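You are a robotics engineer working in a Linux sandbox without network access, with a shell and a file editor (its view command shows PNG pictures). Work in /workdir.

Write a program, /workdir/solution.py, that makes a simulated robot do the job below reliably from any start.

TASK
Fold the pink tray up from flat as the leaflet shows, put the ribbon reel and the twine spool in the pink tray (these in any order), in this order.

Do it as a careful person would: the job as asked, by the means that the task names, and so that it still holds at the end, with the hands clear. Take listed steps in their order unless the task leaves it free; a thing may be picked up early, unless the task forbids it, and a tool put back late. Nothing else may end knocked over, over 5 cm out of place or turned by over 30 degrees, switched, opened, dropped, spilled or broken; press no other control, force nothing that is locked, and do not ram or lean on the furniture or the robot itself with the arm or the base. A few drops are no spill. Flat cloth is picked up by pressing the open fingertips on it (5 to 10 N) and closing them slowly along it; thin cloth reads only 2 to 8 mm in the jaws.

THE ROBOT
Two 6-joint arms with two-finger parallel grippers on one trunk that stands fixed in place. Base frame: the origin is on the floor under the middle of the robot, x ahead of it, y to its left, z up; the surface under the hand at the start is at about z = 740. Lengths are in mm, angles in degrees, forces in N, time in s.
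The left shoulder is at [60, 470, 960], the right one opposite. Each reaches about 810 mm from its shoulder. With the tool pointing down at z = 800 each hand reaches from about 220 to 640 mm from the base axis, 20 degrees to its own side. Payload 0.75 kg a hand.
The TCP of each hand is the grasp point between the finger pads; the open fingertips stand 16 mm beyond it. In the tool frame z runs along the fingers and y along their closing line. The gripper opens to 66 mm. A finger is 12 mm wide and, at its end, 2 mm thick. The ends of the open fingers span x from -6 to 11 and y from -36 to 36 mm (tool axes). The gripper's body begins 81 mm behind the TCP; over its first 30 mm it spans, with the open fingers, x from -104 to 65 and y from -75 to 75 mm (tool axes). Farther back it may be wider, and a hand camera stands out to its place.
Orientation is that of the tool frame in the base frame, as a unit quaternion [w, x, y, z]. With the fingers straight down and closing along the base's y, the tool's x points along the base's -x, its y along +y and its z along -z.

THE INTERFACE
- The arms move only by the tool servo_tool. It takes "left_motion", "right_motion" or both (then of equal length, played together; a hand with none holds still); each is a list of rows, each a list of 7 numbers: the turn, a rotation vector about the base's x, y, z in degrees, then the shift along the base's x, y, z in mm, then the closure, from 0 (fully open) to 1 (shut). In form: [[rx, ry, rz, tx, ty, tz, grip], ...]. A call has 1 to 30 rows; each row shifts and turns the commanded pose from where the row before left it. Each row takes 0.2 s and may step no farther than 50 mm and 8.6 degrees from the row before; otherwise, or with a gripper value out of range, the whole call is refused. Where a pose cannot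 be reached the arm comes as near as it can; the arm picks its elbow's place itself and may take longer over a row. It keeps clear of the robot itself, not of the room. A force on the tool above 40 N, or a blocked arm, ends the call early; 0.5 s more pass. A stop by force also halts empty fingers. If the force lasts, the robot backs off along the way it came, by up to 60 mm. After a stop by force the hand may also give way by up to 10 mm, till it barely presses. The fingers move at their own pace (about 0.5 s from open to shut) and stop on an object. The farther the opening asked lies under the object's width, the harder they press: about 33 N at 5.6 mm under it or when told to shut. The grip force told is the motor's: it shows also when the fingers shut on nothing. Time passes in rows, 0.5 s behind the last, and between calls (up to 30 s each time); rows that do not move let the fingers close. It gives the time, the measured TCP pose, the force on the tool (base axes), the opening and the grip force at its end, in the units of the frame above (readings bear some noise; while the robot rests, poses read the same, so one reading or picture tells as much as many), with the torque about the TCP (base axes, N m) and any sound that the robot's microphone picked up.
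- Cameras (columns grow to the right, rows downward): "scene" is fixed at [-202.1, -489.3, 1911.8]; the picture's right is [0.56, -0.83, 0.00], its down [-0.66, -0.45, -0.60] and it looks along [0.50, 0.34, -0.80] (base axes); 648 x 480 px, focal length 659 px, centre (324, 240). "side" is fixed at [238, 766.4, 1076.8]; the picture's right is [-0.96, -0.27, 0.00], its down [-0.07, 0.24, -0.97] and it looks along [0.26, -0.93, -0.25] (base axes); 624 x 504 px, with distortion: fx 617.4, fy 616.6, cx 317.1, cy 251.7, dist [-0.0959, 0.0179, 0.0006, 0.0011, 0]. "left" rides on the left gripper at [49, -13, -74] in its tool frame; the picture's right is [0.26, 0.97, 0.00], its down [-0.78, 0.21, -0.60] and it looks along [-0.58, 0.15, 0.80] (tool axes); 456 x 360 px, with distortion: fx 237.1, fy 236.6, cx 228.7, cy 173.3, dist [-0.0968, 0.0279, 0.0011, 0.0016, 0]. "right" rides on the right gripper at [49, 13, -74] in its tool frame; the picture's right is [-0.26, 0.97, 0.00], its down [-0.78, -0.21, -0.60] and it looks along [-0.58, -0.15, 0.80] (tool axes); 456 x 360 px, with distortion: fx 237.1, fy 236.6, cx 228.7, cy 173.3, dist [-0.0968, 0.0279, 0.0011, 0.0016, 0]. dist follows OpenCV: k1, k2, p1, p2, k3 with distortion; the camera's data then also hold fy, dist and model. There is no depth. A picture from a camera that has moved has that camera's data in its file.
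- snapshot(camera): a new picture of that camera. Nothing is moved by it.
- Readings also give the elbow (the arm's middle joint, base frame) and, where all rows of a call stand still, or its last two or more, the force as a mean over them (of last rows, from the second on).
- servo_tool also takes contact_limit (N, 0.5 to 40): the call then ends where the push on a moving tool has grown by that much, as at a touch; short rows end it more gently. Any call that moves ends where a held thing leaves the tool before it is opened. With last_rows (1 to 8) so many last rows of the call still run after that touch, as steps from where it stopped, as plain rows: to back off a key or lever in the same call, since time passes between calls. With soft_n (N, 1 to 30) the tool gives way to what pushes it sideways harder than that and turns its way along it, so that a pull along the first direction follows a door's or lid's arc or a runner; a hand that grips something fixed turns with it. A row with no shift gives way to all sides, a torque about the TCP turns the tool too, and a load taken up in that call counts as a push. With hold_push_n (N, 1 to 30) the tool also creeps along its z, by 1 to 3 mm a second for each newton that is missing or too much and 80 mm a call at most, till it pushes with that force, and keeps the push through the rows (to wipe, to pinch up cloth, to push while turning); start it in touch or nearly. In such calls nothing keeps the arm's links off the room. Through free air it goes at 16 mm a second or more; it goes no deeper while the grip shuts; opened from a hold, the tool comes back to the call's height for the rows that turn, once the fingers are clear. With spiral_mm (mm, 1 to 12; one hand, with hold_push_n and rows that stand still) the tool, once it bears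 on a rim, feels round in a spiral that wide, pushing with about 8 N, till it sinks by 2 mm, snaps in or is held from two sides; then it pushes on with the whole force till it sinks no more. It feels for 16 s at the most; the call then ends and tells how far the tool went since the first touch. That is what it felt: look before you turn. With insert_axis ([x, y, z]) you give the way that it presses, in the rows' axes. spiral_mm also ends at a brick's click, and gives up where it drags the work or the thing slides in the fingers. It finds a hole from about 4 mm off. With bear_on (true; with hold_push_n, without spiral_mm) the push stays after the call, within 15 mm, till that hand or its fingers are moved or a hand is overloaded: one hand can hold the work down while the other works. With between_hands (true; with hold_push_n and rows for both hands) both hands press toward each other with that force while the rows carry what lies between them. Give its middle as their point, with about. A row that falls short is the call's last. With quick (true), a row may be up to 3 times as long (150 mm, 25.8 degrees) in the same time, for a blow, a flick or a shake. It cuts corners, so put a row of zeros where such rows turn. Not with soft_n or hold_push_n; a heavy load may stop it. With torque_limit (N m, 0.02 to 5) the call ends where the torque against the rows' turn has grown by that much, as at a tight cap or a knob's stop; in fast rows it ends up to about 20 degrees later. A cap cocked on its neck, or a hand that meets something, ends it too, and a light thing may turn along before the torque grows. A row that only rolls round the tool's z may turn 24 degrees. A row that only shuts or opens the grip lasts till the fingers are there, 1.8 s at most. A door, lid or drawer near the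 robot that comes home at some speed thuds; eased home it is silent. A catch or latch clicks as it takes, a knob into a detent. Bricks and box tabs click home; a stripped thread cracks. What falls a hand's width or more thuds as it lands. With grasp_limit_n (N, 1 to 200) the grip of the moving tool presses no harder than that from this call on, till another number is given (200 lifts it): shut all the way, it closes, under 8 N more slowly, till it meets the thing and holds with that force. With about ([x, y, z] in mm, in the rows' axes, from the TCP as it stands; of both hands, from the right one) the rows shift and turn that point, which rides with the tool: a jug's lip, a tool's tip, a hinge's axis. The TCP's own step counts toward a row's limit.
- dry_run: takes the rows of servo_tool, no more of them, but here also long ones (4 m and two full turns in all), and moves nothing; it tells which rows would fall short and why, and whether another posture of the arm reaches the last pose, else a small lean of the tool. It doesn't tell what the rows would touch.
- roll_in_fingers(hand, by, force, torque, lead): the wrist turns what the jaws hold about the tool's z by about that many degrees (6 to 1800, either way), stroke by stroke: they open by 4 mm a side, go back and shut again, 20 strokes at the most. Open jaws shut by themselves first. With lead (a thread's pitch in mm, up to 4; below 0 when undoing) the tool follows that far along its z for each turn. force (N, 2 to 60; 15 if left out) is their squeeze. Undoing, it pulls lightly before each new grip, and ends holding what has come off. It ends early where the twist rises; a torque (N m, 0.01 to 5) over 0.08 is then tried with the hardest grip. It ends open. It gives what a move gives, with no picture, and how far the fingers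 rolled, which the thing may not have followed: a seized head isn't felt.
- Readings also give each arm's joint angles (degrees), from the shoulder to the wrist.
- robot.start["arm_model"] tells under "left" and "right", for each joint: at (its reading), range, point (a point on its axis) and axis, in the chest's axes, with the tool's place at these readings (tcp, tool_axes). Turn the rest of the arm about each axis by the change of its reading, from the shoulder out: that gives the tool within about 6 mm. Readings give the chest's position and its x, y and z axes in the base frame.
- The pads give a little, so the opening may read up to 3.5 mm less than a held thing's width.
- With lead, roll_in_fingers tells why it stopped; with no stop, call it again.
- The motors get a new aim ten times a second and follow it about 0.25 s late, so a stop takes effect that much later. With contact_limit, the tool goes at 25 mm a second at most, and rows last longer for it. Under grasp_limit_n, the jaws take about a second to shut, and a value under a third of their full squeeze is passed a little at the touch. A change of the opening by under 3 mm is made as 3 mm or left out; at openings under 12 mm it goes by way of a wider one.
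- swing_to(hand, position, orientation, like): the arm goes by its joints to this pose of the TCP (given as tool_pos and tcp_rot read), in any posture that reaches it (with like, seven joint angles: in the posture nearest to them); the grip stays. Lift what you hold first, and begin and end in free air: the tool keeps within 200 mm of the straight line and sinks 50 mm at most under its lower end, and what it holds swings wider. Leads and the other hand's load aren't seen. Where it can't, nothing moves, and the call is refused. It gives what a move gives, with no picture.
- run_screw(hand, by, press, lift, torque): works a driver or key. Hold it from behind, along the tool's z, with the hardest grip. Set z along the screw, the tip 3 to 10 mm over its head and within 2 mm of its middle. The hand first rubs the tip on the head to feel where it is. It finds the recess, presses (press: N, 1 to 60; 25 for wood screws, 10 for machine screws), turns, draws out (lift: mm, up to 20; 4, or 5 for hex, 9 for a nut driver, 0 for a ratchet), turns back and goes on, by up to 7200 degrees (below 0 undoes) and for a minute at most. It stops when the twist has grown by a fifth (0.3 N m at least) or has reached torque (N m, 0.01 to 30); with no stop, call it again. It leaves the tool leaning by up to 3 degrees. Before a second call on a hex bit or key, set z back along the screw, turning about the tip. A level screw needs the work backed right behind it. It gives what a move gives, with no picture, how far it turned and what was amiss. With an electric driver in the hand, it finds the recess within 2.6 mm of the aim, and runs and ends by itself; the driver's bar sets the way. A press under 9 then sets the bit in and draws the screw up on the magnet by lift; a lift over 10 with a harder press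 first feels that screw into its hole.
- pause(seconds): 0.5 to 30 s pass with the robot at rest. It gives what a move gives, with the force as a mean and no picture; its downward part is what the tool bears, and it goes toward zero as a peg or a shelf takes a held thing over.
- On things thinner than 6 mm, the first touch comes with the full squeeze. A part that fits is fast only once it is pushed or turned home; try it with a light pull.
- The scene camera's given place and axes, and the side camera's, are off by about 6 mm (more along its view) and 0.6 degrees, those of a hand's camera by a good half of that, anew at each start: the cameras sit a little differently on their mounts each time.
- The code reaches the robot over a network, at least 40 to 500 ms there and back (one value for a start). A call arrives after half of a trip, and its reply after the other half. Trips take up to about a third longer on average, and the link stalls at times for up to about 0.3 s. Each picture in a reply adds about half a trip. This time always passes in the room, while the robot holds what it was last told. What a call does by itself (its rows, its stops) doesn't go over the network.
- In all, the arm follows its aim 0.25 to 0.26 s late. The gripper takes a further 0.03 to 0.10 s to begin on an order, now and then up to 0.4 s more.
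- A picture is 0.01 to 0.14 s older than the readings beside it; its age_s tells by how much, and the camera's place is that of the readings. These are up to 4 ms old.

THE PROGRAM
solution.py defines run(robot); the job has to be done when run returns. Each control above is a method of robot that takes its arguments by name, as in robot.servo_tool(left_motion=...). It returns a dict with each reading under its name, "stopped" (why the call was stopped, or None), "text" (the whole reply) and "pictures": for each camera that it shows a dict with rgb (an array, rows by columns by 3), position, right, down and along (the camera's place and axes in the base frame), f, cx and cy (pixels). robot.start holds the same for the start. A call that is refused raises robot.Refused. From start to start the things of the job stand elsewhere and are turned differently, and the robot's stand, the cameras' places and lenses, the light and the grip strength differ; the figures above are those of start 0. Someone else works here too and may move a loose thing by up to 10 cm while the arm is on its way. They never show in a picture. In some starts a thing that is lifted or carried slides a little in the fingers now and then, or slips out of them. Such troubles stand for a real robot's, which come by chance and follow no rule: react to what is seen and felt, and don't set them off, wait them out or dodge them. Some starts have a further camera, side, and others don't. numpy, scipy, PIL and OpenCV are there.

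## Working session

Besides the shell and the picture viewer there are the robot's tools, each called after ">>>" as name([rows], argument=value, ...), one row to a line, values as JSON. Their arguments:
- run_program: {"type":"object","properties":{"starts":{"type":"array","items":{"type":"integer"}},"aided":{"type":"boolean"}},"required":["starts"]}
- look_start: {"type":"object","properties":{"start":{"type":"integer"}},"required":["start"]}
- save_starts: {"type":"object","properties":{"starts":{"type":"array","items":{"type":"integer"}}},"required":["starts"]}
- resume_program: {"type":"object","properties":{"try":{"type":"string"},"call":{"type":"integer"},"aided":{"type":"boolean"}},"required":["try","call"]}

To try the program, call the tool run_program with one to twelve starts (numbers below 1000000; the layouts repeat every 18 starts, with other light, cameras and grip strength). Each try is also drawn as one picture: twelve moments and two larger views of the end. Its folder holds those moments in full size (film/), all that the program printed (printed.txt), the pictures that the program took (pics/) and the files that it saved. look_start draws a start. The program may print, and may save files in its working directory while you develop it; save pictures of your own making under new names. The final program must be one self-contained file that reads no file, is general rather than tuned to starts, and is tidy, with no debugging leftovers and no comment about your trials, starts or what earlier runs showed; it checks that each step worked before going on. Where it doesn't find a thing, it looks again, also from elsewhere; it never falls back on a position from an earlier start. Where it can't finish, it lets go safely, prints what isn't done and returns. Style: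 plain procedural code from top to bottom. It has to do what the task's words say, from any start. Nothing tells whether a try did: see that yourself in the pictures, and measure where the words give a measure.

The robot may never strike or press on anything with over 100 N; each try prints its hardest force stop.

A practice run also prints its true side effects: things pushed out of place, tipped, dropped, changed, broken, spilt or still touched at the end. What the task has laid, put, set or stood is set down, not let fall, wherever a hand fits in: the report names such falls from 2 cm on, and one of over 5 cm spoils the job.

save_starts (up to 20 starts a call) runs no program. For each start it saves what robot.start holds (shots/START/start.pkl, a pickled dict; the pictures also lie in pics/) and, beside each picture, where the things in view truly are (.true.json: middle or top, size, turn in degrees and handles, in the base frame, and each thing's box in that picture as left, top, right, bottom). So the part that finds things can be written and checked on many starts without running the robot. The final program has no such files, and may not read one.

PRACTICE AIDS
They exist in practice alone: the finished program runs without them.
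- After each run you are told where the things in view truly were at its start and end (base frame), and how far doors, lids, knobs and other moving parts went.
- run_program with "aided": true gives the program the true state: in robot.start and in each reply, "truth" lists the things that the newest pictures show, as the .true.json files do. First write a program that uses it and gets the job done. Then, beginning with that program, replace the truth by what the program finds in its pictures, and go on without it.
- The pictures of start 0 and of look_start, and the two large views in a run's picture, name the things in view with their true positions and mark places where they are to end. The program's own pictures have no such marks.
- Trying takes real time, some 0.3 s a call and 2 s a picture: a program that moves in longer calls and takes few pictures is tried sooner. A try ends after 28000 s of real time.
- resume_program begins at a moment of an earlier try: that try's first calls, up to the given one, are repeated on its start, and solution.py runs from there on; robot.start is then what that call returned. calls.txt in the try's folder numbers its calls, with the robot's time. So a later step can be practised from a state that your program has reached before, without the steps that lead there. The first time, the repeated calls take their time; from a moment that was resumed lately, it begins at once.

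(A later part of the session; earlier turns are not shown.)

```bash
cd /workdir; wc -l dev/p/*.py dev/*.py; cat dev/p/a_base.py
```

```text
   266 dev/p/a_base.py
   221 dev/p/b_vision.py
   109 dev/p/c_calib.py
   370 dev/p/d_fold.py
   122 dev/p/e_things.py
    71 dev/p/f_run.py
    15 dev/body.py
    20 dev/chk.py
   124 dev/e2.py
   118 dev/ex.py
   123 dev/fold.py
   127 dev/harness.py
    51 dev/kin.py
    16 dev/m.py
  1159 dev/main.py
    20 dev/offline.py
    13 dev/rep.py
    90 dev/steps.py
    18 dev/vis0.py
    66 dev/vis1.py
  3119 total
"""Fold the pink roll-end tray from its flat blank, then put the ribbon reel and the twine spool in it.

Lengths are in mm, angles in degrees, forces in N. Work on the tray is given in a hand's own tray
axes (v, u, z): v across the tray away from the robot, u along it toward that hand's side, z up
from the table.
"""
from types import SimpleNamespace

import cv2
import numpy as np
from scipy import ndimage
from scipy.optimize import least_squares
from scipy.spatial.transform import Rotation

HANDS = ('left', 'right')
SIDE = {'left': 1, 'right': -1}
OTHER = {'left': 'right', 'right': 'left'}
FAR, NEAR = 1, -1
TABLE = 740.0
NO_PUSH = (0, 0, 0)

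# The arms: joint axes and links from the shoulder out, joint ranges, stiffness (N m / rad), friction (degrees).
SHOULDER = {hand: np.array([60.0, 470.0 * SIDE[hand], 960.0]) for hand in HANDS}
LINKS = np.array([[0, 0, 0], [59.5, 0, 300], [0, 0, 200], [0, 0, 100], [0, 0, 104.7], [0, 0, 95]])
LINK_MASS = np.array([0.8, 0.79, 0.32, 0.41, 0.9])
JOINT_LOW = np.array([-175, -104, 2, -175, -105, -175])
JOINT_HIGH = np.array([175, 70, 178, 175, 126, 175])
STIFFNESS = np.array([85, 210, 210, 30, 65, 10.4])
FRICTION = np.array([0.23, 0.24, 0.35, 0.1, 0.11, 0.39])
FULL_GAP = 66.0
TIP_DEPTH = 16.5
FINGER_CORNER = np.array([8.0, 33.3, 16.0])

# The blank: hinge lines, panel sizes and outlines.
HALF_CARD = 1.5
WALL_HINGE, WALL_HEIGHT = 66.44, 58.5
EAR_HINGE = 105.0
OUTER_HINGE, TOP_HINGE, INNER_HINGE, FLAP_END = 108.23, 166.27, 173.16, 230.1
EAR_OUTLINE = [(69.5, EAR_HINGE), (122.9, EAR_HINGE), (120.5, 142.7), (107, 168.1), (71, 168.1)]
INNER_OUTLINE = [(64.1, INNER_HINGE), (61, FLAP_END), (47, FLAP_END), (44, 233), (26, 233), (23, FLAP_END)]
SLOT_OUTLINE = [(21.4, 99.9), (48.9, 99.9), (48.9, 104.5), (21.4, 104.5)]
POSE = ('x', 'y', 'z', 'pitch', 'roll', 'yaw')

# What the program knows: the robot, its last reply, the clicks heard, the two arms, the tray's pose and hinge angles,
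# and the series of sightings of the flat blank.
world = SimpleNamespace(robot=None, reply=None, clicks=0, arms={}, tray={}, series=[])


class Trouble(Exception):
    """A move was stopped, or a step did not work."""


# ---------------------------------------------------------------- geometry

def sin(degrees):
    return np.sin(np.radians(degrees))


def cos(degrees):
    return np.cos(np.radians(degrees))


def unit(vector):
    return np.asarray(vector, float) / np.linalg.norm(vector)


def turn(vector):
    """Rotation matrix of a rotation vector in degrees."""
    return cv2.Rodrigues(np.radians(np.asarray(vector, float)))[0]


def turn_vector(matrix):
    return Rotation.from_matrix(matrix).as_rotvec(degrees=True)


def transform(rotation, shift):
    matrix = np.eye(4)
    matrix[:3, :3], matrix[:3, 3] = rotation, shift
    return matrix


def pose_matrix(pose):
    return transform(turn(pose[3:]), pose[:3])


def pose_vector(matrix):
    return np.r_[matrix[:3, 3], turn_vector(matrix[:3, :3])]


def pose_of(tray):
    return np.array([tray[name] for name in POSE])


# ---------------------------------------------------------------- the arms

def forward(hand, joints):
    """The TCP's place and axes, and each joint's place and axis."""
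    twist, bend = np.array([0, 0, -SIDE[hand]]), np.array([0, 1, 0])
    place, rotation, pivots, axes = SHOULDER[hand], np.eye(3), [], []
    for axis, link, angle in zip((twist, bend, bend, twist, bend, twist), LINKS, joints):
        pivots.append(place)
        axes.append(rotation @ axis)
        rotation = rotation @ turn(axis * angle)
        place = place + rotation @ link
    return place, rotation, np.array(pivots), np.array(axes)


def inverse(hand, place, rotation):
    """The joint angles that put the TCP there, with the elbow up and the forearm least twisted."""
    upper, fore = np.linalg.norm(LINKS[1]), LINKS[2:4, 2].sum()
    wrist = place - LINKS[4:, 2].sum() * rotation[:, 2] - SHOULDER[hand]
    span = np.linalg.norm(wrist)
    if span > upper + fore - 1:
        raise Trouble(f'the {hand} hand cannot reach {place.round()}')
    heading, slope = np.degrees([np.arctan2(wrist[1], wrist[0]), np.arccos(wrist[2] / span)])
    at_shoulder = np.degrees(np.arccos((upper ** 2 + span ** 2 - fore ** 2) / (2 * upper * span)))
    at_wrist = np.degrees(np.arccos((fore ** 2 + span ** 2 - upper ** 2) / (2 * fore * span)))
    shoulder = slope - at_shoulder - np.degrees(np.arctan2(LINKS[1, 0], LINKS[1, 2]))
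    rest = (turn([0, 0, heading]) @ turn([0, slope + at_wrist, 0])).T @ rotation
    twist, bend, roll = np.degrees([np.arctan2(rest[1, 2], rest[0, 2]), np.arccos(np.clip(rest[2, 2], -1, 1)),
                                    np.arctan2(rest[2, 1], -rest[2, 0])])
    sign = -SIDE[hand]
    return np.array([sign * heading, shoulder, slope + at_wrist - shoulder, sign * twist, bend, sign * roll])


def command_for(hand, joints, motion, push):
    """The pose to ask for, so that the soft, miscalibrated arm ends at these joints and pushes so."""
    place, rotation, pivots, axes = forward(hand, joints)
    centres = np.array([0.3 * pivots[1] + 0.7 * pivots[2], (pivots[2] + pivots[3]) / 2, (pivots[3] + pivots[4]) / 2,
                        0.4 * pivots[4] + 0.6 * pivots[5], place + rotation @ [-20, 0, -105]])
    weights = np.outer(LINK_MASS, [0, 0, -9.81e-3])
    load = np.array([axes[j] @ np.cross(centres - pivots[j], weights)[max(j - 1, 0):].sum(0) for j in range(6)])
    sag = np.array([0, 0.106, 0.13, 0.45, 0.15, 0]) * load - [0, 0.09, 0, 0, 0, 0]
    drag = (FRICTION + np.array([0, 0.046, 0.016, 0, 0, 0]) * abs(load)) * np.clip(motion / 0.06, -1, 1)
    tip = place + rotation @ tip_offset(hand)
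    give = np.degrees(np.cross(axes, tip - pivots) @ push / 1000 / STIFFNESS)
    return forward(hand, joints - world.arms[hand].errors[:6] - sag + drag + give)[:2]


def call(control, **arguments):
    """Use one of the robot's controls, and note its reply."""
    try:
        world.reply = control(**arguments)
    except world.robot.Refused as refusal:
        raise Trouble(str(refusal))
    world.clicks += str(world.reply.get('heard')).count('click')
    if world.reply['stopped'] or 'out of reach' in world.reply['text']:
        raise Trouble(world.reply['stopped'] or 'a move fell short')


def read_joints(hand):
    return np.delete(world.reply[hand + '_joint angles'], 2)


def tip_offset(hand):
    """The fingertip that the waypoints steer, in tool axes."""
    arm = world.arms[hand]
    return np.array([arm.tip_x, arm.finger * (arm.gap / 2 + 1), TIP_DEPTH])


def straying(hand):
    """How far a hand is from where it should be."""
    arm = world.arms[hand]
    return np.linalg.norm(forward(hand, read_joints(hand) + arm.errors[:6])[0] - arm.place)


def own_axes(hand):
    """Origin and axes (v, u, z) of a hand's own tray frame."""
    tray = world.tray
    return np.array([tray['x'], tray['y'], TABLE]), turn([0, 0, tray['yaw']]) * [1, SIDE[hand], 1]


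def aim(camera, lean_v=0, lean_u=0):
    """Closing and pointing directions of a hand whose camera stands out that far round from v toward u,
    and which leans toward v and u by these angles."""
    closing = np.array([-sin(camera), cos(camera), 0])
    return closing, -unit([np.tan(np.radians(lean_v)), np.tan(np.radians(lean_u)), 1])


def tool_axes(hand, directions):
    axes = own_axes(hand)[1]
    closing, pointing = -SIDE[hand] * axes @ directions[0], axes @ directions[1]
    closing = unit(closing - pointing * (closing @ pointing))
    return np.array([np.cross(closing, pointing), closing, pointing]).T


def steer(hand, tip_x=4, toward=None):
    """Let the waypoints steer the tip of the finger that lies toward a direction, or the middle of both."""
    arm = world.arms[hand]
    arm.tip_x = tip_x
    arm.finger = 0 if toward is None else np.sign(arm.rotation[:, 1] @ own_axes(hand)[1] @ toward)


def swing(hand, at, directions):
    """Swing through free air so that the middle of the fingertips ends there."""
    arm = world.arms[hand]
    origin, axes = own_axes(hand)
    steer(hand)
    rotation = tool_axes(hand, directions)
    place = origin + axes @ at - rotation @ tip_offset(hand)
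    joints = inverse(hand, place, rotation)
    sent = command_for(hand, joints, joints - arm.joints, np.zeros(3))
    quaternion = np.roll(Rotation.from_matrix(sent[1]).as_quat(), 1)
    arm.place, arm.rotation, arm.joints, arm.push, arm.sent = place, rotation, joints, np.zeros(3), sent
    call(world.robot.swing_to, hand=hand, position=sent[0].tolist(), orientation=quaternion.tolist(),
         like=np.insert(joints - arm.errors[:6], 2, 0).tolist())


def leg(hand, waypoint):
    """Start and change of a hand's tip, gap and push, and its start axes and turn, up to a waypoint."""
    arm = world.arms[hand]
    origin, axes = own_axes(hand)
    start = np.r_[arm.place + arm.rotation @ tip_offset(hand), arm.gap, arm.push]
    tip = origin + axes @ waypoint['at'] if 'at' in waypoint else start[:3]
    push = axes @ waypoint['push'] if 'push' in waypoint else arm.push
    end = np.r_[tip + axes @ waypoint.get('by', np.zeros(3)), waypoint.get('gap', arm.gap), push]
    rotation = tool_axes(hand, waypoint['aim']) if 'aim' in waypoint else arm.rotation
    return start, end - start, arm.rotation, turn_vector(rotation @ arm.rotation.T)


def row(hand, state, rotation):
    """The servo row that takes a hand on to this tip, gap, push and rotation."""
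    arm = world.arms[hand]
    arm.gap, arm.push, arm.rotation = state[3], state[4:], rotation
    arm.place = state[:3] - rotation @ tip_offset(hand)
    joints = inverse(hand, arm.place, rotation)
    sent = command_for(hand, joints, joints - arm.joints, arm.push)
    step = np.r_[turn_vector(sent[1] @ arm.sent[1].T), sent[0] - arm.sent[0], np.clip(1 - arm.gap / FULL_GAP, 0, 1)]
    arm.joints, arm.sent = joints, sent
    return step.round(4).tolist()


def move_both(ways, step=30, **options):
    """Take one or both hands through equally many waypoints. A waypoint may give the tip's place (at) or
    shift (by), the hand's aim, the gap and the push; what it leaves out stays."""
    rows = {hand: [] for hand in ways}
    for waypoints in zip(*ways.values()):
        legs = {hand: leg(hand, waypoint) for hand, waypoint in zip(ways, waypoints)}
        count = int(np.ceil(max(max(np.linalg.norm(change[:3]) / step, abs(change[3] * world.arms[hand].finger) / 8,
                                    np.linalg.norm(change[4:]) / 3, np.linalg.norm(spin) / 7, 1) - 1e-6
                                for hand, (_, change, _, spin) in legs.items())))
        for hand, (start, change, rotation, spin) in legs.items():
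            for part in np.arange(1, count + 1) / count:
                rows[hand].append(row(hand, start + change * part, turn(spin * part) @ rotation))
    for first in range(0, len(next(iter(rows.values()))), 30):
        call(world.robot.servo_tool, **{hand + '_motion': rows[hand][first:first + 30] for hand in rows}, **options)


def move(hand, waypoints, step=30, **options):
    move_both({hand: waypoints}, step, **options)


def work(hand, waypoints, step=6):
    """Move one hand while the other, which holds the tray down, braces it against the pushes."""
    down = world.arms[OTHER[hand]].push[2]
    braces = [{'push': (-point['push'][0], point['push'][1], down)} if 'push' in point else {} for point in waypoints]
    move_both({hand: waypoints, OTHER[hand]: braces}, step)


def set_gap(hand, gap, **options):
    """Open or close the fingers about their middle."""
    arm = world.arms[hand]
    finger, arm.finger = arm.finger, 0
    if gap != arm.gap or options:
        move(hand, [{'gap': gap}] * 3, **options)
    arm.finger = finger
```

```bash
cd /workdir; cat dev/p/d_fold.py
```

```text
# ---------------------------------------------------------------- looking at the tray and moving it

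FROM_END = ((0, 160, 140), (90, 0, -10))
FROM_FRONT = ((-40, 180, 90), (180, 0, 10))
WALL_PLACES = {FAR: (335, -20), NEAR: (385, -20)}
END_PLACE = (350, -10)
ASIDE = np.array([-12, 0, 0])
NEARLY = dict(zip(POSE, (8, 8, 2, 0.5, 0.5, 3)))


def angles(name, low, high):
    return [{name: angle} for angle in range(low, high + 1, 4)]


def measure(view, tray, choices):
    """Fit the tray's place and some hinges. Each of the choices lists the angles that a part of it may have.
    Gives the tray and how well it fits."""
    names = [name for shapes in choices for name in shapes[0]]
    for _ in range(2):
        for shapes in choices:
            tray = {**tray, **max(shapes, key=lambda shape: cover(view, {**tray, **shape})
                                  - sum(abs(angle - world.tray[name]) for name, angle in shape.items()))}
        tray, _, match = fit_tray(view, {**tray, 'z': TABLE, 'pitch': 0, 'roll': 0},
                                  {**NEARLY, **dict.fromkeys(HINGES, 4), **dict.fromkeys(names, 12)}, (16, 10, 6, 4, 3))
    tray.update({name: trace_ear(view, tray, name) for name in names if name[0] == 'ear'})
    return {**world.tray, **{name: tray[name] for name in ('x', 'y', 'yaw', *names)}}, overlap(view, tray) + match / 10


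def look(hand, post, *choices):
    """Note the tray's place and the angles of the chosen hinges; where it isn't made out, look from higher up."""
    for rise in (0, 60, 120):
        set_gap(hand, FULL_GAP)
        swing(hand, np.add(post[0], (0, 0, rise)), aim(*post[1]))
        view = take_view(hand)
        tray, quality = measure(view, world.tray, choices)
        for guess in (world.tray, tray):
            if quality < 0.99:
                tray, quality = max((tray, quality), measure(view, search_tray(view, guess), choices), key=lambda fit: fit[1])
        if quality > 0.93:
            world.tray = tray
            return
    raise Trouble('the tray was not made out')


def drag_tray(x, y):
    """Slide the tray to that place and square to the robot, with both hands pressing on its end flaps,
    or on its floor once an end is raised."""
    flat = all(world.tray['outer', hand] < 5 for hand in HANDS)
    spots = {hand: np.clip(above(hand, 385, SIDE[hand] * 150, 3), (0, 130, 3), (30, 200, 3)) if flat else np.array([0, 48, 3])
             for hand in HANDS}
    for hand in HANDS:
        set_gap(hand, 0)
        swing(hand, spots[hand] + (0, 0, 130), square_aim(hand, 100, 0, 20) if flat else aim(270, 0, 15))
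    move_both({hand: [{'at': spots[hand] + (0, 0, 12)}] for hand in HANDS})
    move_both({hand: [{'at': spots[hand]}, {'push': (0, 0, -11)}] for hand in HANDS}, step=5)
    start, goal = pose_of(world.tray), np.array([x, y, TABLE, 0, 0, 0])
    ways = {}
    for hand in HANDS:
        spot = [*spots[hand] * (1, SIDE[hand], 1), 1]
        path = [above(hand, *(pose_matrix(pose) @ spot)[:2], 3) for pose in np.linspace(start, goal, 7)]
        pull = (path[-1] - path[0]) * 7 / max(np.linalg.norm(path[-1] - path[0]), 8)
        ways[hand] = [{'at': point, 'push': pull - (0, 0, 11)} for point in path]
    move_both(ways, step=10)
    world.tray.update(zip(POSE, goal))
    move_both({hand: [{'push': NO_PUSH}, {'by': (0, 0, 110)}, {'at': (0, 260, 190), 'gap': FULL_GAP}] for hand in HANDS})


def bring_tray(x, y, slack):
    """Drag the tray till it is seen to lie within so much of that place, square to the robot."""
    for _ in range(4):
        look('right', FROM_END)
        if np.all(abs(pose_of(world.tray)[[0, 1, 5]] - (x, y, 0)) < slack * np.array([1, 1.25, 0.4])):
            stand_off('right')
            return
        drag_tray(x, y)
    raise Trouble('the tray did not slide into place')


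def hold(hand, v, u, lean, force):
    """Press the tray's floor to the table with a hand's shut fingers."""
    set_gap(hand, 0)
    swing(hand, (v, u, 140), aim(270, 0, lean))
    steer(hand, -1)
    move(hand, [{'at': (v, u, 12)}])
    move(hand, [{'at': (v, u, 3)}, {'push': (0, 0, -force)}], step=5)


def stand_off(hand):
    """Lift a hand out of the tray and take it to its own side."""
    steer(hand)
    move(hand, [{'push': NO_PUSH}, {'by': (0, 0, 110)}, {'at': (0, 260, 190)}])


# ---------------------------------------------------------------- the side walls

def spokes(out, angle):
    """The directions along and across a flap that lay toward out and is raised by that angle."""
    up = np.array([0, 0, 1])
    return out * cos(angle) + up * sin(angle), up * cos(angle) - out * sin(angle)


def bending(angle, rest):
    """A crease's moment, as the degrees of pure springing that would give as much: it yields from some 13 degrees on."""
    return min(angle - rest, 0.44 * angle + 7.3)


def nudge(hand, pivot, out, length, tilt, rest, top, spring):
    """Press a fingertip against a low flap's edge, carry that up by friction, and let it spring back."""
    height, press = length * sin(rest), 7.5

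    def edge(angle):
        along, across = spokes(out, angle)
        return pivot + length * along - HALF_CARD * across - min(height, 12) * spokes(out, 90 - tilt)[0]

    first, down = edge(rest), np.array([0, 0, -4.0 * (height < 12)])
    move(hand, [{'at': first + 6 * out + (0, 0, 8)}])
    way = [{'at': first + 4 * out + (0, 0, 3)}, {'at': first + 4 * out}, {'push': down},
           {'at': first + 2 * out, 'push': down - 2 * out}, {'at': first - out, 'push': down - 4 * out},
           {'push': down - press * out}, {'push': 1.7 * down - press * out}, {}, {'push': -press * out}]
    for angle in np.linspace(rest, top, min(int((top - rest) / 1.5), 26) + 1)[1:]:
        along, across = spokes(out, angle)
        way.append({'at': edge(angle), 'push': spring * bending(angle, rest) / length * across - press * along})
    work(hand, way)
    work(hand, [{'push': NO_PUSH}, {'by': 2 * along}, {'by': (3 + top / 4) * along}])


def prise(hand, pivot, out, length, tilt, rest, top, spring):
    """Raise a flap that lies too low to get under. A flat one is first lifted by a hair, which lets the
    fingertip reach below its edge."""
    steer(hand, 4, out)
    if rest < 4:
        rest = 0
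        nudge(hand, pivot, out, length, tilt, rest, 6.5, spring)
    nudge(hand, pivot, out, length, tilt, rest, top, spring)
    move(hand, [{'by': (0, 0, 50)}])


def wall_aim(side, angle):
    """The aim of the hand that pushes a side wall which stands at that angle."""
    return aim(90, side * np.interp(angle, (40, 130), (11, 30)), np.interp(angle, (30, 90), (0, 20)))


def sweep_wall(hand, side, u, top, seconds):
    """Push a side wall round to that angle with the outer fingertip, and keep it there so long."""
    out, rest = np.array([side, 0, 0]), world.tray['wall', side]
    pivot = np.array([side * WALL_HINGE, u, HALF_CARD])

    def pushing(angle, moment):
        along, across = spokes(out, angle)
        pointing = wall_aim(side, angle)[1] * (1, 0, 1)
        tip = pivot + WALL_HEIGHT * along - HALF_CARD * across + 12 * (unit(pointing) if angle < 74 else -along)
        press = np.interp(angle, (rest, rest + 5), (2, 5)) * np.interp(angle, (40, 70), (1, 0))
        return {'at': tip, 'aim': wall_aim(side, angle),
                'push': 4.5 * moment / np.interp(angle, (70, 90), (58, 46.5)) * across - press * along}

    way = [pushing(angle, bending(angle, rest)) for angle in np.linspace(rest, top, int((top - rest) / 3) + 2)]
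    swing(hand, way[0]['at'] - 25 * out + (0, 0, 90), way[0]['aim'])
    steer(hand, 4, out)
    move(hand, [{'at': way[0]['at'] + 10 * out + (0, 0, 30)}, {'at': way[0]['at'] + 8 * out}])
    work(hand, way)
    call(world.robot.pause, seconds=seconds)
    work(hand, [pushing(angle, max(angle - 90, 0)) for angle in np.arange(top - 6, 71, -6)])
    move(hand, [{'by': (0, 0, 70)}])


def wall_shapes(side, hand):
    return angles(('wall', side), -4, 120), angles(('ear', side, hand), -60, 100)


def fold_wall(side):
    """Fold a side wall well past upright, so that it springs back to about upright."""
    hand, name, out = 'right', ('wall', side), np.array([side, 0, 0])
    bring_tray(*WALL_PLACES[side], 8)
    u = 92 if side == FAR else 40 + world.tray['y']
    hold('left', -25 * side, 40 - u, 25, 19)
    for _ in range(7):
        look(hand, FROM_END, *wall_shapes(side, hand))
        rest = max(world.tray[name], 0)
        if rest > 82:
            stand_off(hand)
            stand_off('left')
            return
        if rest > 11:
            sweep_wall(hand, side, u, 150, 30)
            world.tray[name] = 88
        else:
            swing(hand, (side * 100, u, 90), wall_aim(side, 0))
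            prise(hand, np.array([side * WALL_HINGE, u, HALF_CARD]), out, WALL_HEIGHT, 11, rest, rest + 44, 4.5)
    raise Trouble('a side wall did not stay up')


def fold_ear(hand, side):
    """Take an ear between the fingers, fold it well past square, and keep it there a while."""
    name, out = ('ear', side, hand), np.array([side, 0, 0])
    along, across = spokes(out, world.tray['wall', side])
    pivot = np.array([side * WALL_HINGE, EAR_HINGE, HALF_CARD]) + 37 * along

    def forking(angle):
        ear = np.array([0, cos(angle), 0]) + sin(angle) * across
        camera = min(180 - side * (90 - angle), 285)
        return {'at': pivot + 46 * ear, 'aim': aim(camera, *(8 * np.interp(angle, (90, 150), (0, 1)) * -ear[:2]))}

    rest = world.tray[name]
    set_gap(hand, 46)
    swing(hand, forking(rest)['at'] + (0, 0, 90), forking(rest)['aim'])
    move(hand, [forking(rest)])
    move(hand, [{**forking(max(rest, 0)), 'gap': 20}])
    set_gap(hand, 10)
    move(hand, [forking(angle) for angle in np.linspace(max(rest, 0), 156, 27)[1:]])
    call(world.robot.pause, seconds=12)
    move(hand, [forking(angle) for angle in np.linspace(156, 86, 11)[1:]])
    set_gap(hand, 25)
    move(hand, [{'by': (0, 0, 80)}])
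    world.tray[name] = 82


def fold_ears(hand):
    """Fold in both ears of a hand's end, while the other hand holds the tray."""
    bring_tray(*END_PLACE, 15)
    hold(OTHER[hand], 0, 62, 12, 14)
    for _ in range(5):
        look(hand, FROM_END, *wall_shapes(FAR, hand), *wall_shapes(NEAR, hand))
        sides = [side for side in (FAR, NEAR) if world.tray['ear', side, hand] < 72]
        if not sides:
            stand_off(hand)
            stand_off(OTHER[hand])
            return
        fold_ear(hand, sides[0])
    raise Trouble('an ear did not stay in')


# ---------------------------------------------------------------- the ends

def on_flap(outer, bend, reach):
    """The point on the outside of an end flap's inner wall, so far from its top strip, with the outer wall
    at that angle and the inner wall bent so much further."""
    out = np.array([0, 1, 0])
    along, across = spokes(out, outer + bend)
    return (np.array([0, OUTER_HINGE, HALF_CARD]) + (TOP_HINGE - OUTER_HINGE) * spokes(out, outer)[0]
            + (INNER_HINGE - TOP_HINGE) * spokes(out, outer + bend / 2)[0] + reach * along - HALF_CARD * across)


def end_aim(tilt):
    return aim(180, np.interp(tilt, (-20, 13), (-12, 0)), tilt)


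def flap_shapes(hand):
    return [{('outer', hand): outer, ('top', hand): bend / 2, ('inner', hand): bend / 2}
            for outer in range(0, 91, 5) for bend in range(0, 181, 12)]


def flap(hand):
    """The angle of an end flap's outer wall, and how much further its inner wall is bent."""
    return world.tray['outer', hand], world.tray['top', hand] + world.tray['inner', hand]


def raising_way(outer, bend):
    """The way of the inner fingertip that stands the outer wall up. It pushes under an open flap;
    a flap that is hooked over already is pushed by the outer finger."""
    out, way = np.array([0, 1, 0]), []
    for part in np.linspace(0, 1, 25):
        raised, bent = outer + (92 - outer) * part, bend + max(58 - bend, 0) * part
        tilt = np.interp(raised, (30, 92), (40, 20))
        gap = np.interp(raised, (45, 85), (0, 59))
        if outer + bend > 135:
            tilt, gap = np.interp(raised, (55, 92), (40, 20)), FULL_GAP
            tip = (0, OUTER_HINGE + HALF_CARD, 0) + 42 * spokes(out, raised)[0] + (gap + 1) * spokes(-out, tilt)[0]
        elif raised + bent > 110 - tilt:
            tip = on_flap(raised, bent, 33)
        else:
            tip = on_flap(raised, bent, 57) - 24 * spokes(out, 110 - tilt)[0]
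        way.append({'at': np.maximum(tip, (0, 0, 3)) + ASIDE, 'aim': end_aim(tilt), 'gap': gap})
    return way


def wrapping_way(bend):
    """The way of the inner fingertip that wraps the inner wall over the ears, with the outer finger behind the outer wall."""
    way = [{'at': on_flap(92, bent, 33) + ASIDE, 'aim': end_aim(np.interp(bent, (58, 135), (20, 3)))}
           for bent in (66, 74, 82, 90) if bent > bend]
    for bent in (100, 110, 120, 128, 135, 142, 150, 158, 165, 170, 175, 180):
        tip = on_flap(90, bent, np.interp(bent, (90, 120), (33, 42))) + (0, 0, np.interp(bent, (120, 160), (0, 3)))
        tilt = np.interp(bent, (90, 150), (13, -20))
        gap = (110.5 - tip[1]) * cos(tilt) + np.radians(max(-tilt, 0)) * (61 - tip[2]) - 1
        way.append({'at': tip + ASIDE, 'aim': end_aim(tilt), 'gap': np.clip(gap, 0, 59)})
    return way


def roll_end(hand):
    """Stand the outer wall up, wrap the inner wall over it and down, and end with both between the fingers."""
    raising, wrapping = raising_way(*flap(hand)), wrapping_way(flap(hand)[1])
    first = raising[0]
    set_gap(hand, first['gap'])
    swing(hand, first['at'] + (0, 25, 90), first['aim'])
    steer(hand, 4, (0, -1, 0))
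    move(hand, [{'at': first['at'] + (0, 25, 20)}, {'at': first['at'] + (0, 20, 0)}])
    move(hand, raising, 8)
    for part in (wrapping[:-9], wrapping[-9:-6], wrapping[-6:-4], wrapping[-4:-2], wrapping[-2:]):
        move(hand, part, 6)
        if straying(hand) > 25:
            raise Trouble('the end flap resists')


def latch_end(hand):
    """Pinch the double wall, and slide the lightly pinching fingers down it till the tabs click into the floor."""
    clicks = world.clicks
    set_gap(hand, 0)
    for grip in (6, 6, 6, 12, 20):
        set_gap(hand, 0, grasp_limit_n=grip)
        move(hand, [{'by': (0, 0, -4)}], 2)
        if world.clicks > clicks:
            break
    set_gap(hand, 36, grasp_limit_n=200)
    move(hand, [{'by': (0, -25, 70)}])


def press_end(hand):
    """Press the end's top strip down level."""
    set_gap(hand, 0)
    swing(hand, (0, 103, 110), aim(90))
    move(hand, [{'at': (0, 103, 72)}])
    move(hand, [{'at': (0, 103, 61)}, {'push': (0, 0, -22)}], 5)
    move(hand, [{'push': NO_PUSH}, {'by': (0, 0, 50)}])


def stand_walls(hand):
    """Push upright the side walls, which lean out once their ears are in: else the ears stand in the flap's way."""
    for _ in range(3):
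        look(hand, FROM_END, angles(('wall', FAR), 60, 100), angles(('wall', NEAR), 60, 100))
        sides = [side for side in (FAR, NEAR) if world.tray['wall', side] < 86]
        if not sides:
            return
        for side in sides:
            sweep_wall(hand, side, 50, 95, 3)


def raise_flap(hand):
    """Prise an end flap up till a fingertip fits under it."""
    for _ in range(4):
        height = on_flap(*flap(hand), 57)[2]
        look(hand, (np.add(FROM_FRONT[0], (0, 0, 45 * (height > 40 or flap(hand)[0] > 30))), FROM_FRONT[1]), flap_shapes(hand))
        height = on_flap(*flap(hand), 57)[2]
        if height > 13 or flap(hand)[0] > 30:
            return
        swing(hand, (-12, 205, 100), aim(180, 0, 20))
        prise(hand, (0, 170, HALF_CARD) + ASIDE, np.array([0, 1, 0]), 60.1, 20, np.degrees(max(height, 0) / 60), 72, 1.5)
    raise Trouble('an end flap did not come up')


def fold_end(hand):
    """Roll an end flap over the ears and lock its tabs in the floor."""
    look(hand, FROM_END, flap_shapes(hand))
    stand_off(hand)
    stood, clicks = flap(hand)[0] > 82, world.clicks
    bring_tray(*END_PLACE, 15)
    hold(OTHER[hand], 25, 50, 15, 14)
    stand_walls(hand)
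    raise_flap(hand)
    roll_end(hand)
    latch_end(hand)
    world.tray.update({('outer', hand): 90, ('top', hand): 90, ('inner', hand): 90})
    stand_off(hand)
    stand_off(OTHER[hand])
    look(hand, FROM_END, flap_shapes(hand))
    if flap(hand)[0] <= 82 or not (stood or world.clicks > clicks):
        raise Trouble('an end did not lock')
    world.tray.update({('outer', hand): 90, ('top', hand): 90, ('inner', hand): 90})
    press_end(hand)
    stand_off(hand)
```

```bash
cd /workdir; cat dev/p/b_vision.py dev/p/c_calib.py
```

```text
# ---------------------------------------------------------------- seeing the tray

def mirrored(outline):
    return outline + [(-v, u) for v, u in outline[::-1]]


def make_panels():
    """The blank's panels, parents first: name, parent, a point on the hinge, its axis, and the outline."""
    panels = [('base', None, (0, 0, 0), (0, 0, 0), mirrored([(WALL_HINGE, -OUTER_HINGE), (WALL_HINGE, OUTER_HINGE)]))]
    for side in (FAR, NEAR):
        edge = WALL_HINGE + WALL_HEIGHT
        outline = [(WALL_HINGE, -EAR_HINGE), (edge, -EAR_HINGE), (edge, EAR_HINGE), (WALL_HINGE, EAR_HINGE)]
        panels.append((('wall', side), 'base', (side * WALL_HINGE, 0, 0), (0, -side, 0), np.array(outline) * [side, 1]))
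    for hand, end in SIDE.items():
        chain = [(('outer', hand), 'base', OUTER_HINGE, mirrored([(67.5, OUTER_HINGE), (67.5, TOP_HINGE)])),
                 (('top', hand), ('outer', hand), TOP_HINGE, mirrored([(64.1, TOP_HINGE), (64.1, INNER_HINGE)])),
                 (('inner', hand), ('top', hand), INNER_HINGE, mirrored(INNER_OUTLINE))]
        chain += [(('ear', side, hand), ('wall', side), EAR_HINGE, np.array(EAR_OUTLINE) * [side, 1]) for side in (FAR, NEAR)]
        panels += [(name, parent, (0, end * hinge, 0), (end, 0, 0), np.array(outline) * [1, end])
                   for name, parent, hinge, outline in chain]
    return [SimpleNamespace(name=name, parent=parent, hinge=np.array(hinge), axis=np.array(axis), outline=np.array(outline))
            for name, parent, hinge, axis, outline in panels]


def edge_samples(outline, spacing):
    """Points along an outline, each with the direction out of it."""
    following = np.roll(outline, -1, 0)
    sense = np.sign((outline[:, 0] * following[:, 1] - outline[:, 1] * following[:, 0]).sum())
    samples = []
    for start, end in zip(outline, following):
        count, along = int(np.linalg.norm(end - start) / spacing), unit(end - start)
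        samples += [[*(start + (end - start) * (k + 0.5) / count), sense * along[1], -sense * along[0]] for k in range(count)]
    return np.array(samples)


PANELS = make_panels()
HINGES = [panel.name for panel in PANELS[1:]]
RIMS = np.array([[number, *sample] for number, panel in enumerate(PANELS) for sample in edge_samples(panel.outline, 6)])
SLOTS = np.array([[0, *sample * [1, 1, -1, -1]] for v in (1, -1) for u in (1, -1)
                  for sample in edge_samples(np.array(SLOT_OUTLINE) * [v, u], 4.4)])


def place_panels(tray):
    """Each panel's transform from the flat blank's mid-plane to the base frame."""
    frames = {None: pose_matrix(pose_of(tray)) @ transform(np.eye(3), [0, 0, HALF_CARD])}
    for panel in PANELS:
        rotation = turn(panel.axis * tray.get(panel.name, 0))
        frames[panel.name] = frames[panel.parent] @ transform(rotation, panel.hinge - rotation @ panel.hinge)
    return np.array([frames[panel.name] for panel in PANELS])


def camera_mount(hand, errors):
    """A hand camera's transform in the tool frame. An arm's errors are six of its joint readings,
    and three each of its camera's place and turn."""
    side = SIDE[hand]
    axes = np.array([[0.2564 * side, -0.7756, -0.5768], [0.9666, 0.2057 * side, 0.153 * side], [0, -0.5968, 0.8024]])
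    return transform(turn(errors[9:]) @ axes, errors[6:9] + [48.55, -12.93 * side, -73.8])


def camera_pose(hand, joints, errors):
    place, rotation = forward(hand, joints + errors[:6])[:2]
    return transform(rotation, place) @ camera_mount(hand, errors)


def take_view(hand):
    """A hand camera's picture, undistorted, with its colours reckoned against the table's."""
    arm = world.arms[hand]
    shot = world.robot.snapshot(camera=hand)['pictures'][hand]
    lens = np.array([[shot['f'], 0, shot['cx'] - 0.5], [0, shot.get('fy', shot['f']), shot['cy'] - 0.5], [0, 0, 1]])
    rgb = cv2.undistort(np.asarray(shot['rgb'], np.float32), lens, np.array(shot.get('dist', np.zeros(5))))
    if arm.balance is None:
        bright = rgb[rgb[..., 1] > np.percentile(rgb[..., 1], 70)]
        arm.balance = np.median(bright[:, 1:2] / (bright + 1e-3), axis=0)
    rgb = rgb * arm.balance
    soft = cv2.GaussianBlur(rgb, (0, 0), 0.8) + 4
    red, blue = np.log(soft[..., 0] / soft[..., 1]), np.log(soft[..., 2] / soft[..., 1])
    dark = cv2.morphologyEx((rgb.max(2) < 85).astype(np.uint8), cv2.MORPH_OPEN, np.ones((7, 7), np.uint8))
    dark = cv2.dilate(dark, np.ones((5, 5), np.uint8))
    pink = (red > 0.17) & (red < 1) & (blue > -0.1)
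    joints = read_joints(hand)
    return SimpleNamespace(hand=hand, joints=joints, camera=camera_pose(hand, joints, arm.errors), lens=lens, rgb=rgb,
                           red=red, blue=blue, dark=dark, votes=(np.where(pink, 1, -1) * (1 - dark)).astype(np.float32))


def pixels(view, points):
    """Pixels of points in the camera's axes."""
    return points[..., :2] / np.maximum(points[..., 2:], 1) * view.lens[[0, 1], [0, 1]] + view.lens[:2, 2]


def facing_panels(view, tray):
    """Each panel's transform from the face that the camera sees to the camera's axes."""
    frames = np.linalg.inv(view.camera) @ place_panels(tray)
    normals = frames[:, :3, 2]
    frames[:, :3, 3] -= HALF_CARD * normals * np.sign((normals * frames[:, :3, 3]).sum(1))[:, None]
    return frames[:, :3][:, :, [0, 1, 3]]


def silhouette(view, tray, first=0):
    """The pixels that the tray's panels cover, from the one with that number on."""
    mask = np.zeros(view.votes.shape, np.uint8)
    for panel, frame in list(zip(PANELS, facing_panels(view, tray)))[first:]:
        corners = panel.outline @ frame[:, :2].T + frame[:, 2]
        ahead = []
        for start, end in zip(corners, np.roll(corners, -1, 0)):
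            if start[2] > 20:
                ahead.append(start)
            if (start[2] > 20) != (end[2] > 20):
                ahead.append(start + (end - start) * (20 - start[2]) / (end[2] - start[2]))
        if ahead:
            cv2.fillPoly(mask, [(pixels(view, np.array(ahead)) * 8).round().astype(np.int32)], 1, shift=3)
    return mask


def cover(view, tray):
    """Pink pixels less other pixels under the tray's silhouette."""
    return float((silhouette(view, tray) * view.votes).sum())


def overlap(view, tray):
    """How well the tray's silhouette and the pink in and around it agree, from 0 to 1."""
    inside, pink = silhouette(view, tray), view.votes > 0
    near = cv2.dilate(inside, np.ones((41, 41), np.uint8))
    return (inside * pink).sum() / max((near * pink + inside * (view.votes < 0)).sum(), 3000)


def sample_points(view, tray, samples):
    """Points on panels (panel number, v, u) in the camera's axes."""
    frames = facing_panels(view, tray)[samples[:, 0].astype(int)]
    return np.einsum('nij,nj->ni', frames[:, :, :2], samples[:, 1:3]) + frames[:, :, 2]


def read(image, spots, order=0, outside=0):
    return ndimage.map_coordinates(image, [spots[..., 1], spots[..., 0]], order=order, cval=outside)


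def find_edges(view, tray, reach):
    """Search so many pixels to either side of the tray's outline for where the pink ends.
    Gives the samples found, their pixels and normals, and how many were looked for."""
    samples = np.vstack([RIMS, SLOTS])
    points = sample_points(view, tray, samples)
    spots = pixels(view, points)
    along = pixels(view, sample_points(view, tray, samples[:, :3] + samples[:, [0, 4, 3]] * [0, 1, -1])) - spots
    along /= np.linalg.norm(along, axis=1)[:, None] + 1e-9
    normals = along[:, ::-1] * [1, -1]
    outward = pixels(view, sample_points(view, tray, samples[:, :3] + samples[:, [0, 3, 4]] * [0, 1, 1])) - spots
    normals *= np.sign((outward * normals).sum(1))[:, None]
    beside = spots + 3 * normals
    hidden = np.where(np.arange(len(samples)) < len(RIMS), read(silhouette(view, tray), beside, outside=1),
                      read(silhouette(view, tray, 1), beside, outside=1))
    keep = (points[:, 2] > 25) & (hidden == 0) & (read(view.dark, spots, outside=1) == 0)
    samples, spots, along, normals = samples[keep], spots[keep], along[keep], normals[keep]

    offsets = np.arange(-reach - 2, reach + 2.1, 0.5)
    lines = spots[:, None] + normals[:, None] * offsets[:, None]
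    pinkness = view.rgb[..., 0] - view.rgb[..., 1]
    profiles = sum(read(pinkness, lines + k * along[:, None], 1) for k in (-1, 0, 1)) / 3
    drops = -2 * ndimage.gaussian_filter1d(profiles, 1.5, axis=1, order=1)
    drops[ndimage.maximum_filter1d(read(view.dark, lines, outside=1), 7, axis=1) > 0] = 0
    drops[:, :3] = drops[:, -3:] = 0
    best = np.argmax(drops * (1 - 0.3 * abs(offsets) / (reach + 2)), axis=1).clip(1, len(offsets) - 2)
    before, peak, after = (drops[np.arange(len(best)), best + k] for k in (-1, 0, 1))
    shift = offsets[best] + 0.5 * np.clip(0.5 * (before - after) / np.minimum(before - 2 * peak + after, -1e-6), -1, 1)
    good = (peak > 4) & (before > 0) & (after > 0)
    return samples[good], (spots + normals * shift[:, None])[good], normals[good], len(samples)


def fit_tray(view, tray, spreads, reaches):
    """Fit the tray's outline to a view, changing the values that spreads names by about so much.
    Gives the tray, the covariance of those values and the share of the outline that matches."""
    names, spread = list(spreads), np.array(list(spreads.values()), float)
    start = values = np.array([tray[name] for name in names], float)
    for reach in reaches:
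        samples, spots, normals, sought = find_edges(view, {**tray, **dict(zip(names, values))}, reach)

        def misfit(trial):
            drawn = pixels(view, sample_points(view, {**tray, **dict(zip(names, trial))}, samples))
            return np.r_[((drawn - spots) * normals).sum(1), (trial - start) / spread * max(reach / 2, 2)]

        result = least_squares(misfit, values, loss='cauchy', f_scale=max(reach / 5, 0.7), max_nfev=15)
        values = result.x
    match = (abs(result.fun[:len(samples)]) < 1.5).sum() / max(sought, 40)
    covariance = np.linalg.inv(result.jac.T @ result.jac / 4 + np.diag(0.1 / spread ** 2))
    return {**tray, **dict(zip(names, values))}, covariance, match


def trace_ear(view, tray, name):
    """The angle of an ear whose grey cut edge shows against the pink; else the angle as given."""
    grey = cv2.morphologyEx(view.red, cv2.MORPH_BLACKHAT, np.ones((9, 9), np.uint8))
    grey = cv2.GaussianBlur(grey, (0, 0), 1.2) * (1 - view.dark)
    number = HINGES.index(name) + 1
    edge = np.insert(np.linspace(*PANELS[number].outline[1:3], 12)[3:], 0, number, axis=1)
    clarity, angle = max((np.median(read(grey, pixels(view, sample_points(view, {**tray, name: angle}, edge)), 1)), angle)
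                         for angle in range(10, 130, 2))
    return angle if clarity > 0.05 else tray[name]


def from_above(view, image, corner, cell, size, height):
    """A view's image laid onto a square grid that lies so high over the table; 0 where the camera doesn't see."""
    ground = np.linalg.inv(view.camera)[:3] @ np.array([[cell, 0, corner[0]], [0, cell, corner[1]], [0, 0, TABLE + height], [0, 0, 1]])
    grid = np.dstack([*np.meshgrid(np.arange(size), np.arange(size)), np.ones((size, size))]) @ ground.T
    return read(image.astype(np.float32), pixels(view, grid), 1) * (grid[..., 2] > 20)


def search_tray(view, tray):
    """The tray, folded as given, slid and turned on the table to where it covers most pink."""
    cell, corner = 5.0, np.array([-200, -600])
    votes = from_above(view, view.votes, corner, cell, 240, 0)
    within_reach = np.zeros(votes.shape, np.uint8)
    within_reach[55:185, 80:162] = 1
    best = (-np.inf, tray)
    for yaw in range(-60, 61, 4):
        stamp = np.zeros((111, 111), np.uint8)
        for panel, frame in zip(PANELS, place_panels({**tray, **dict(zip(POSE, (0, 0, 0, 0, 0, yaw)))})):
            corners = panel.outline @ frame[:2, :2].T + frame[:2, 3]
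            cv2.fillPoly(stamp, [(corners / cell + 55).round().astype(np.int32)], 1)
        _, score, _, spot = cv2.minMaxLoc(cv2.filter2D(votes, -1, stamp.astype(np.float32)), within_reach)
        if score > best[0]:
            best = (score, {**tray, **dict(zip(POSE, (*(corner + cell * np.array(spot)), TABLE, 0, 0, yaw)))})
    return best[1]


# ---------------------------------------------------------------- calibrating the arms on the flat blank

# Looks for calibrating: the fingertips' place (v, u, z) and the hand's aim.
FIRST_LOOKS = [((-20, 120, 260), (180, 10, 0)), ((0, 190, 200), (90, 0, 10)), ((-50, 130, 140), (130, -15, 0)),
               ((0, 130, 130), (180, 0, 20))]
CLOSE_LOOKS = [((0, 170, 130), (90, 0, 15)), ((60, 130, 80), (90, 15, 0)), ((-60, 130, 80), (90, -15, 0)),
               ((-20, 190, 55), (90, 0, 25)), ((-60, 140, 60), (150, -8, 5)), ((-40, 180, 60), (180, 0, 20)),
               ((-40, 120, 90), (180, -10, -15)), ((0, 110, 100), (225, 0, 5)), ((0, 90, 110), (270, 0, 15))]
LOOSE = dict(zip(POSE, (20, 20, 20, 6, 6, 6)))


def sight_blank(view):
    """Where the flat blank seems to lie in a view, with the covariance of that; None if it isn't made out."""
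    fits = [fit_tray(view, world.tray, LOOSE, (20, 12, 6, 4, 3))]
    if fits[0][2] < 0.7:
        fits.append(fit_tray(view, search_tray(view, world.tray), LOOSE, (30, 20, 12, 6, 4, 3)))
    tray, covariance, match = max(fits, key=lambda fit: fit[2])
    if match < 0.6:
        return None
    weight = np.linalg.inv(np.linalg.cholesky(covariance + np.diag([1, 1, 1, 0.3, 0.3, 0.3]) ** 2))
    return SimpleNamespace(hand=view.hand, joints=view.joints, camera=view.camera, pose=pose_of(tray), weight=weight)


def corner_pixels(view, errors):
    """Where the two open fingertips' corners show in a view, given the errors of the camera's mount."""
    into_camera = np.linalg.inv(camera_mount(view.hand, errors))
    return pixels(view, np.array([[*FINGER_CORNER * [1, side, 1], 1] for side in (1, -1)]) @ into_camera[:3].T)


def sight_fingertips(view):
    """Note the fingertips' corners in the brightest of all the hand's views so far: only the fingers stay dark."""
    arm = world.arms[view.hand]
    arm.brightest = np.maximum(arm.brightest, view.rgb.mean(2))
    corners = []
    for side, expected in zip((1, -1), corner_pixels(view, np.zeros(12))):
        column, line = expected.round().astype(int) - 28
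        patch = cv2.resize(arm.brightest[line:line + 56, column:column + 56], None, fx=4, fy=4, interpolation=cv2.INTER_CUBIC)
        dark, bright = np.percentile(patch, [3, 60])
        lines, columns = np.nonzero(patch < (dark + bright) / 2)
        apex = np.argmin(0.55 * side * columns + 0.83 * lines)
        corners.append([column + (columns[apex] - 1.5) / 4, line + (lines[apex] - 1.5) / 4])
    arm.fingertips = SimpleNamespace(hand=view.hand, lens=view.lens, corners=np.array(corners))


def adjust(series):
    """Find the arms' errors and the blank's places that explain all sightings best.
    The blank lay still during each series. Gives the worst misfit in the last one."""
    spread = np.tile([4] * 6 + [4] * 3 + [0.4] * 3, 2)

    def misfit(values):
        errors = dict(zip(HANDS, values[:24].reshape(2, 12)))
        parts = [values[:24] / spread]
        for hand in HANDS:
            tips = world.arms[hand].fingertips
            if tips:
                parts.append((corner_pixels(tips, errors[hand]) - tips.corners).ravel() / 0.7)
        for sightings, (x, y, yaw) in zip(series, values[24:].reshape(-1, 3)):
            for seen in sightings:
                camera = camera_pose(seen.hand, seen.joints, errors[seen.hand])
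                pose = pose_vector(seen.camera @ np.linalg.inv(camera) @ pose_matrix([x, y, TABLE, 0, 0, yaw]))
                parts.append(seen.weight @ (pose - seen.pose))
        return np.concatenate(parts)

    start = np.concatenate([world.arms[hand].errors for hand in HANDS] + [sightings[-1].pose[[0, 1, 5]] for sightings in series])
    result = least_squares(misfit, start, loss='soft_l1', f_scale=2, max_nfev=20)
    for hand, errors in zip(HANDS, result.x[:24].reshape(2, 12)):
        world.arms[hand].errors = errors
    world.tray.update(zip(('x', 'y', 'yaw'), result.x[-3:]))
    return abs(result.fun[-6 * len(series[-1]):]).max()


def above(hand, x, y, z):
    """A point over the table, given in the base frame's x and y, in a hand's own tray axes."""
    origin, axes = own_axes(hand)
    return axes.T @ (np.array([x, y, TABLE + z]) - origin)


def square_aim(hand, camera, lean_v=0, lean_u=0):
    """Like aim, but reckoned from the robot's axes, however the tray lies."""
    back = turn([0, 0, -SIDE[hand] * world.tray['yaw']])
    return tuple(back @ direction for direction in aim(camera, lean_v, lean_u))


def park(hand):
    swing(hand, above(hand, 390, SIDE[hand] * 340, 240), square_aim(hand, 180, 5, 0))


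def calibrate(looks):
    """Look at the flat blank with each hand from several sides, adding a series of sightings."""
    for _ in range(3):
        sightings = []
        for hand in HANDS:
            side = SIDE[hand]
            middle = max(side * world.tray['y'], -30)
            for (v, u, z), leans in looks:
                swing(hand, above(hand, 385 + v, side * (middle + u), z), square_aim(hand, *leans))
                view = take_view(hand)
                sight_fingertips(view)
                seen = sight_blank(view)
                if seen:
                    sightings.append(seen)
                    worst = adjust(world.series + [sightings])
            park(hand)
        if all(sum(seen.hand == hand for seen in sightings) >= len(looks) / 2 for hand in HANDS) and worst < 10:
            world.series.append(sightings)
            return
    raise Trouble('the flat blank was not made out')
```

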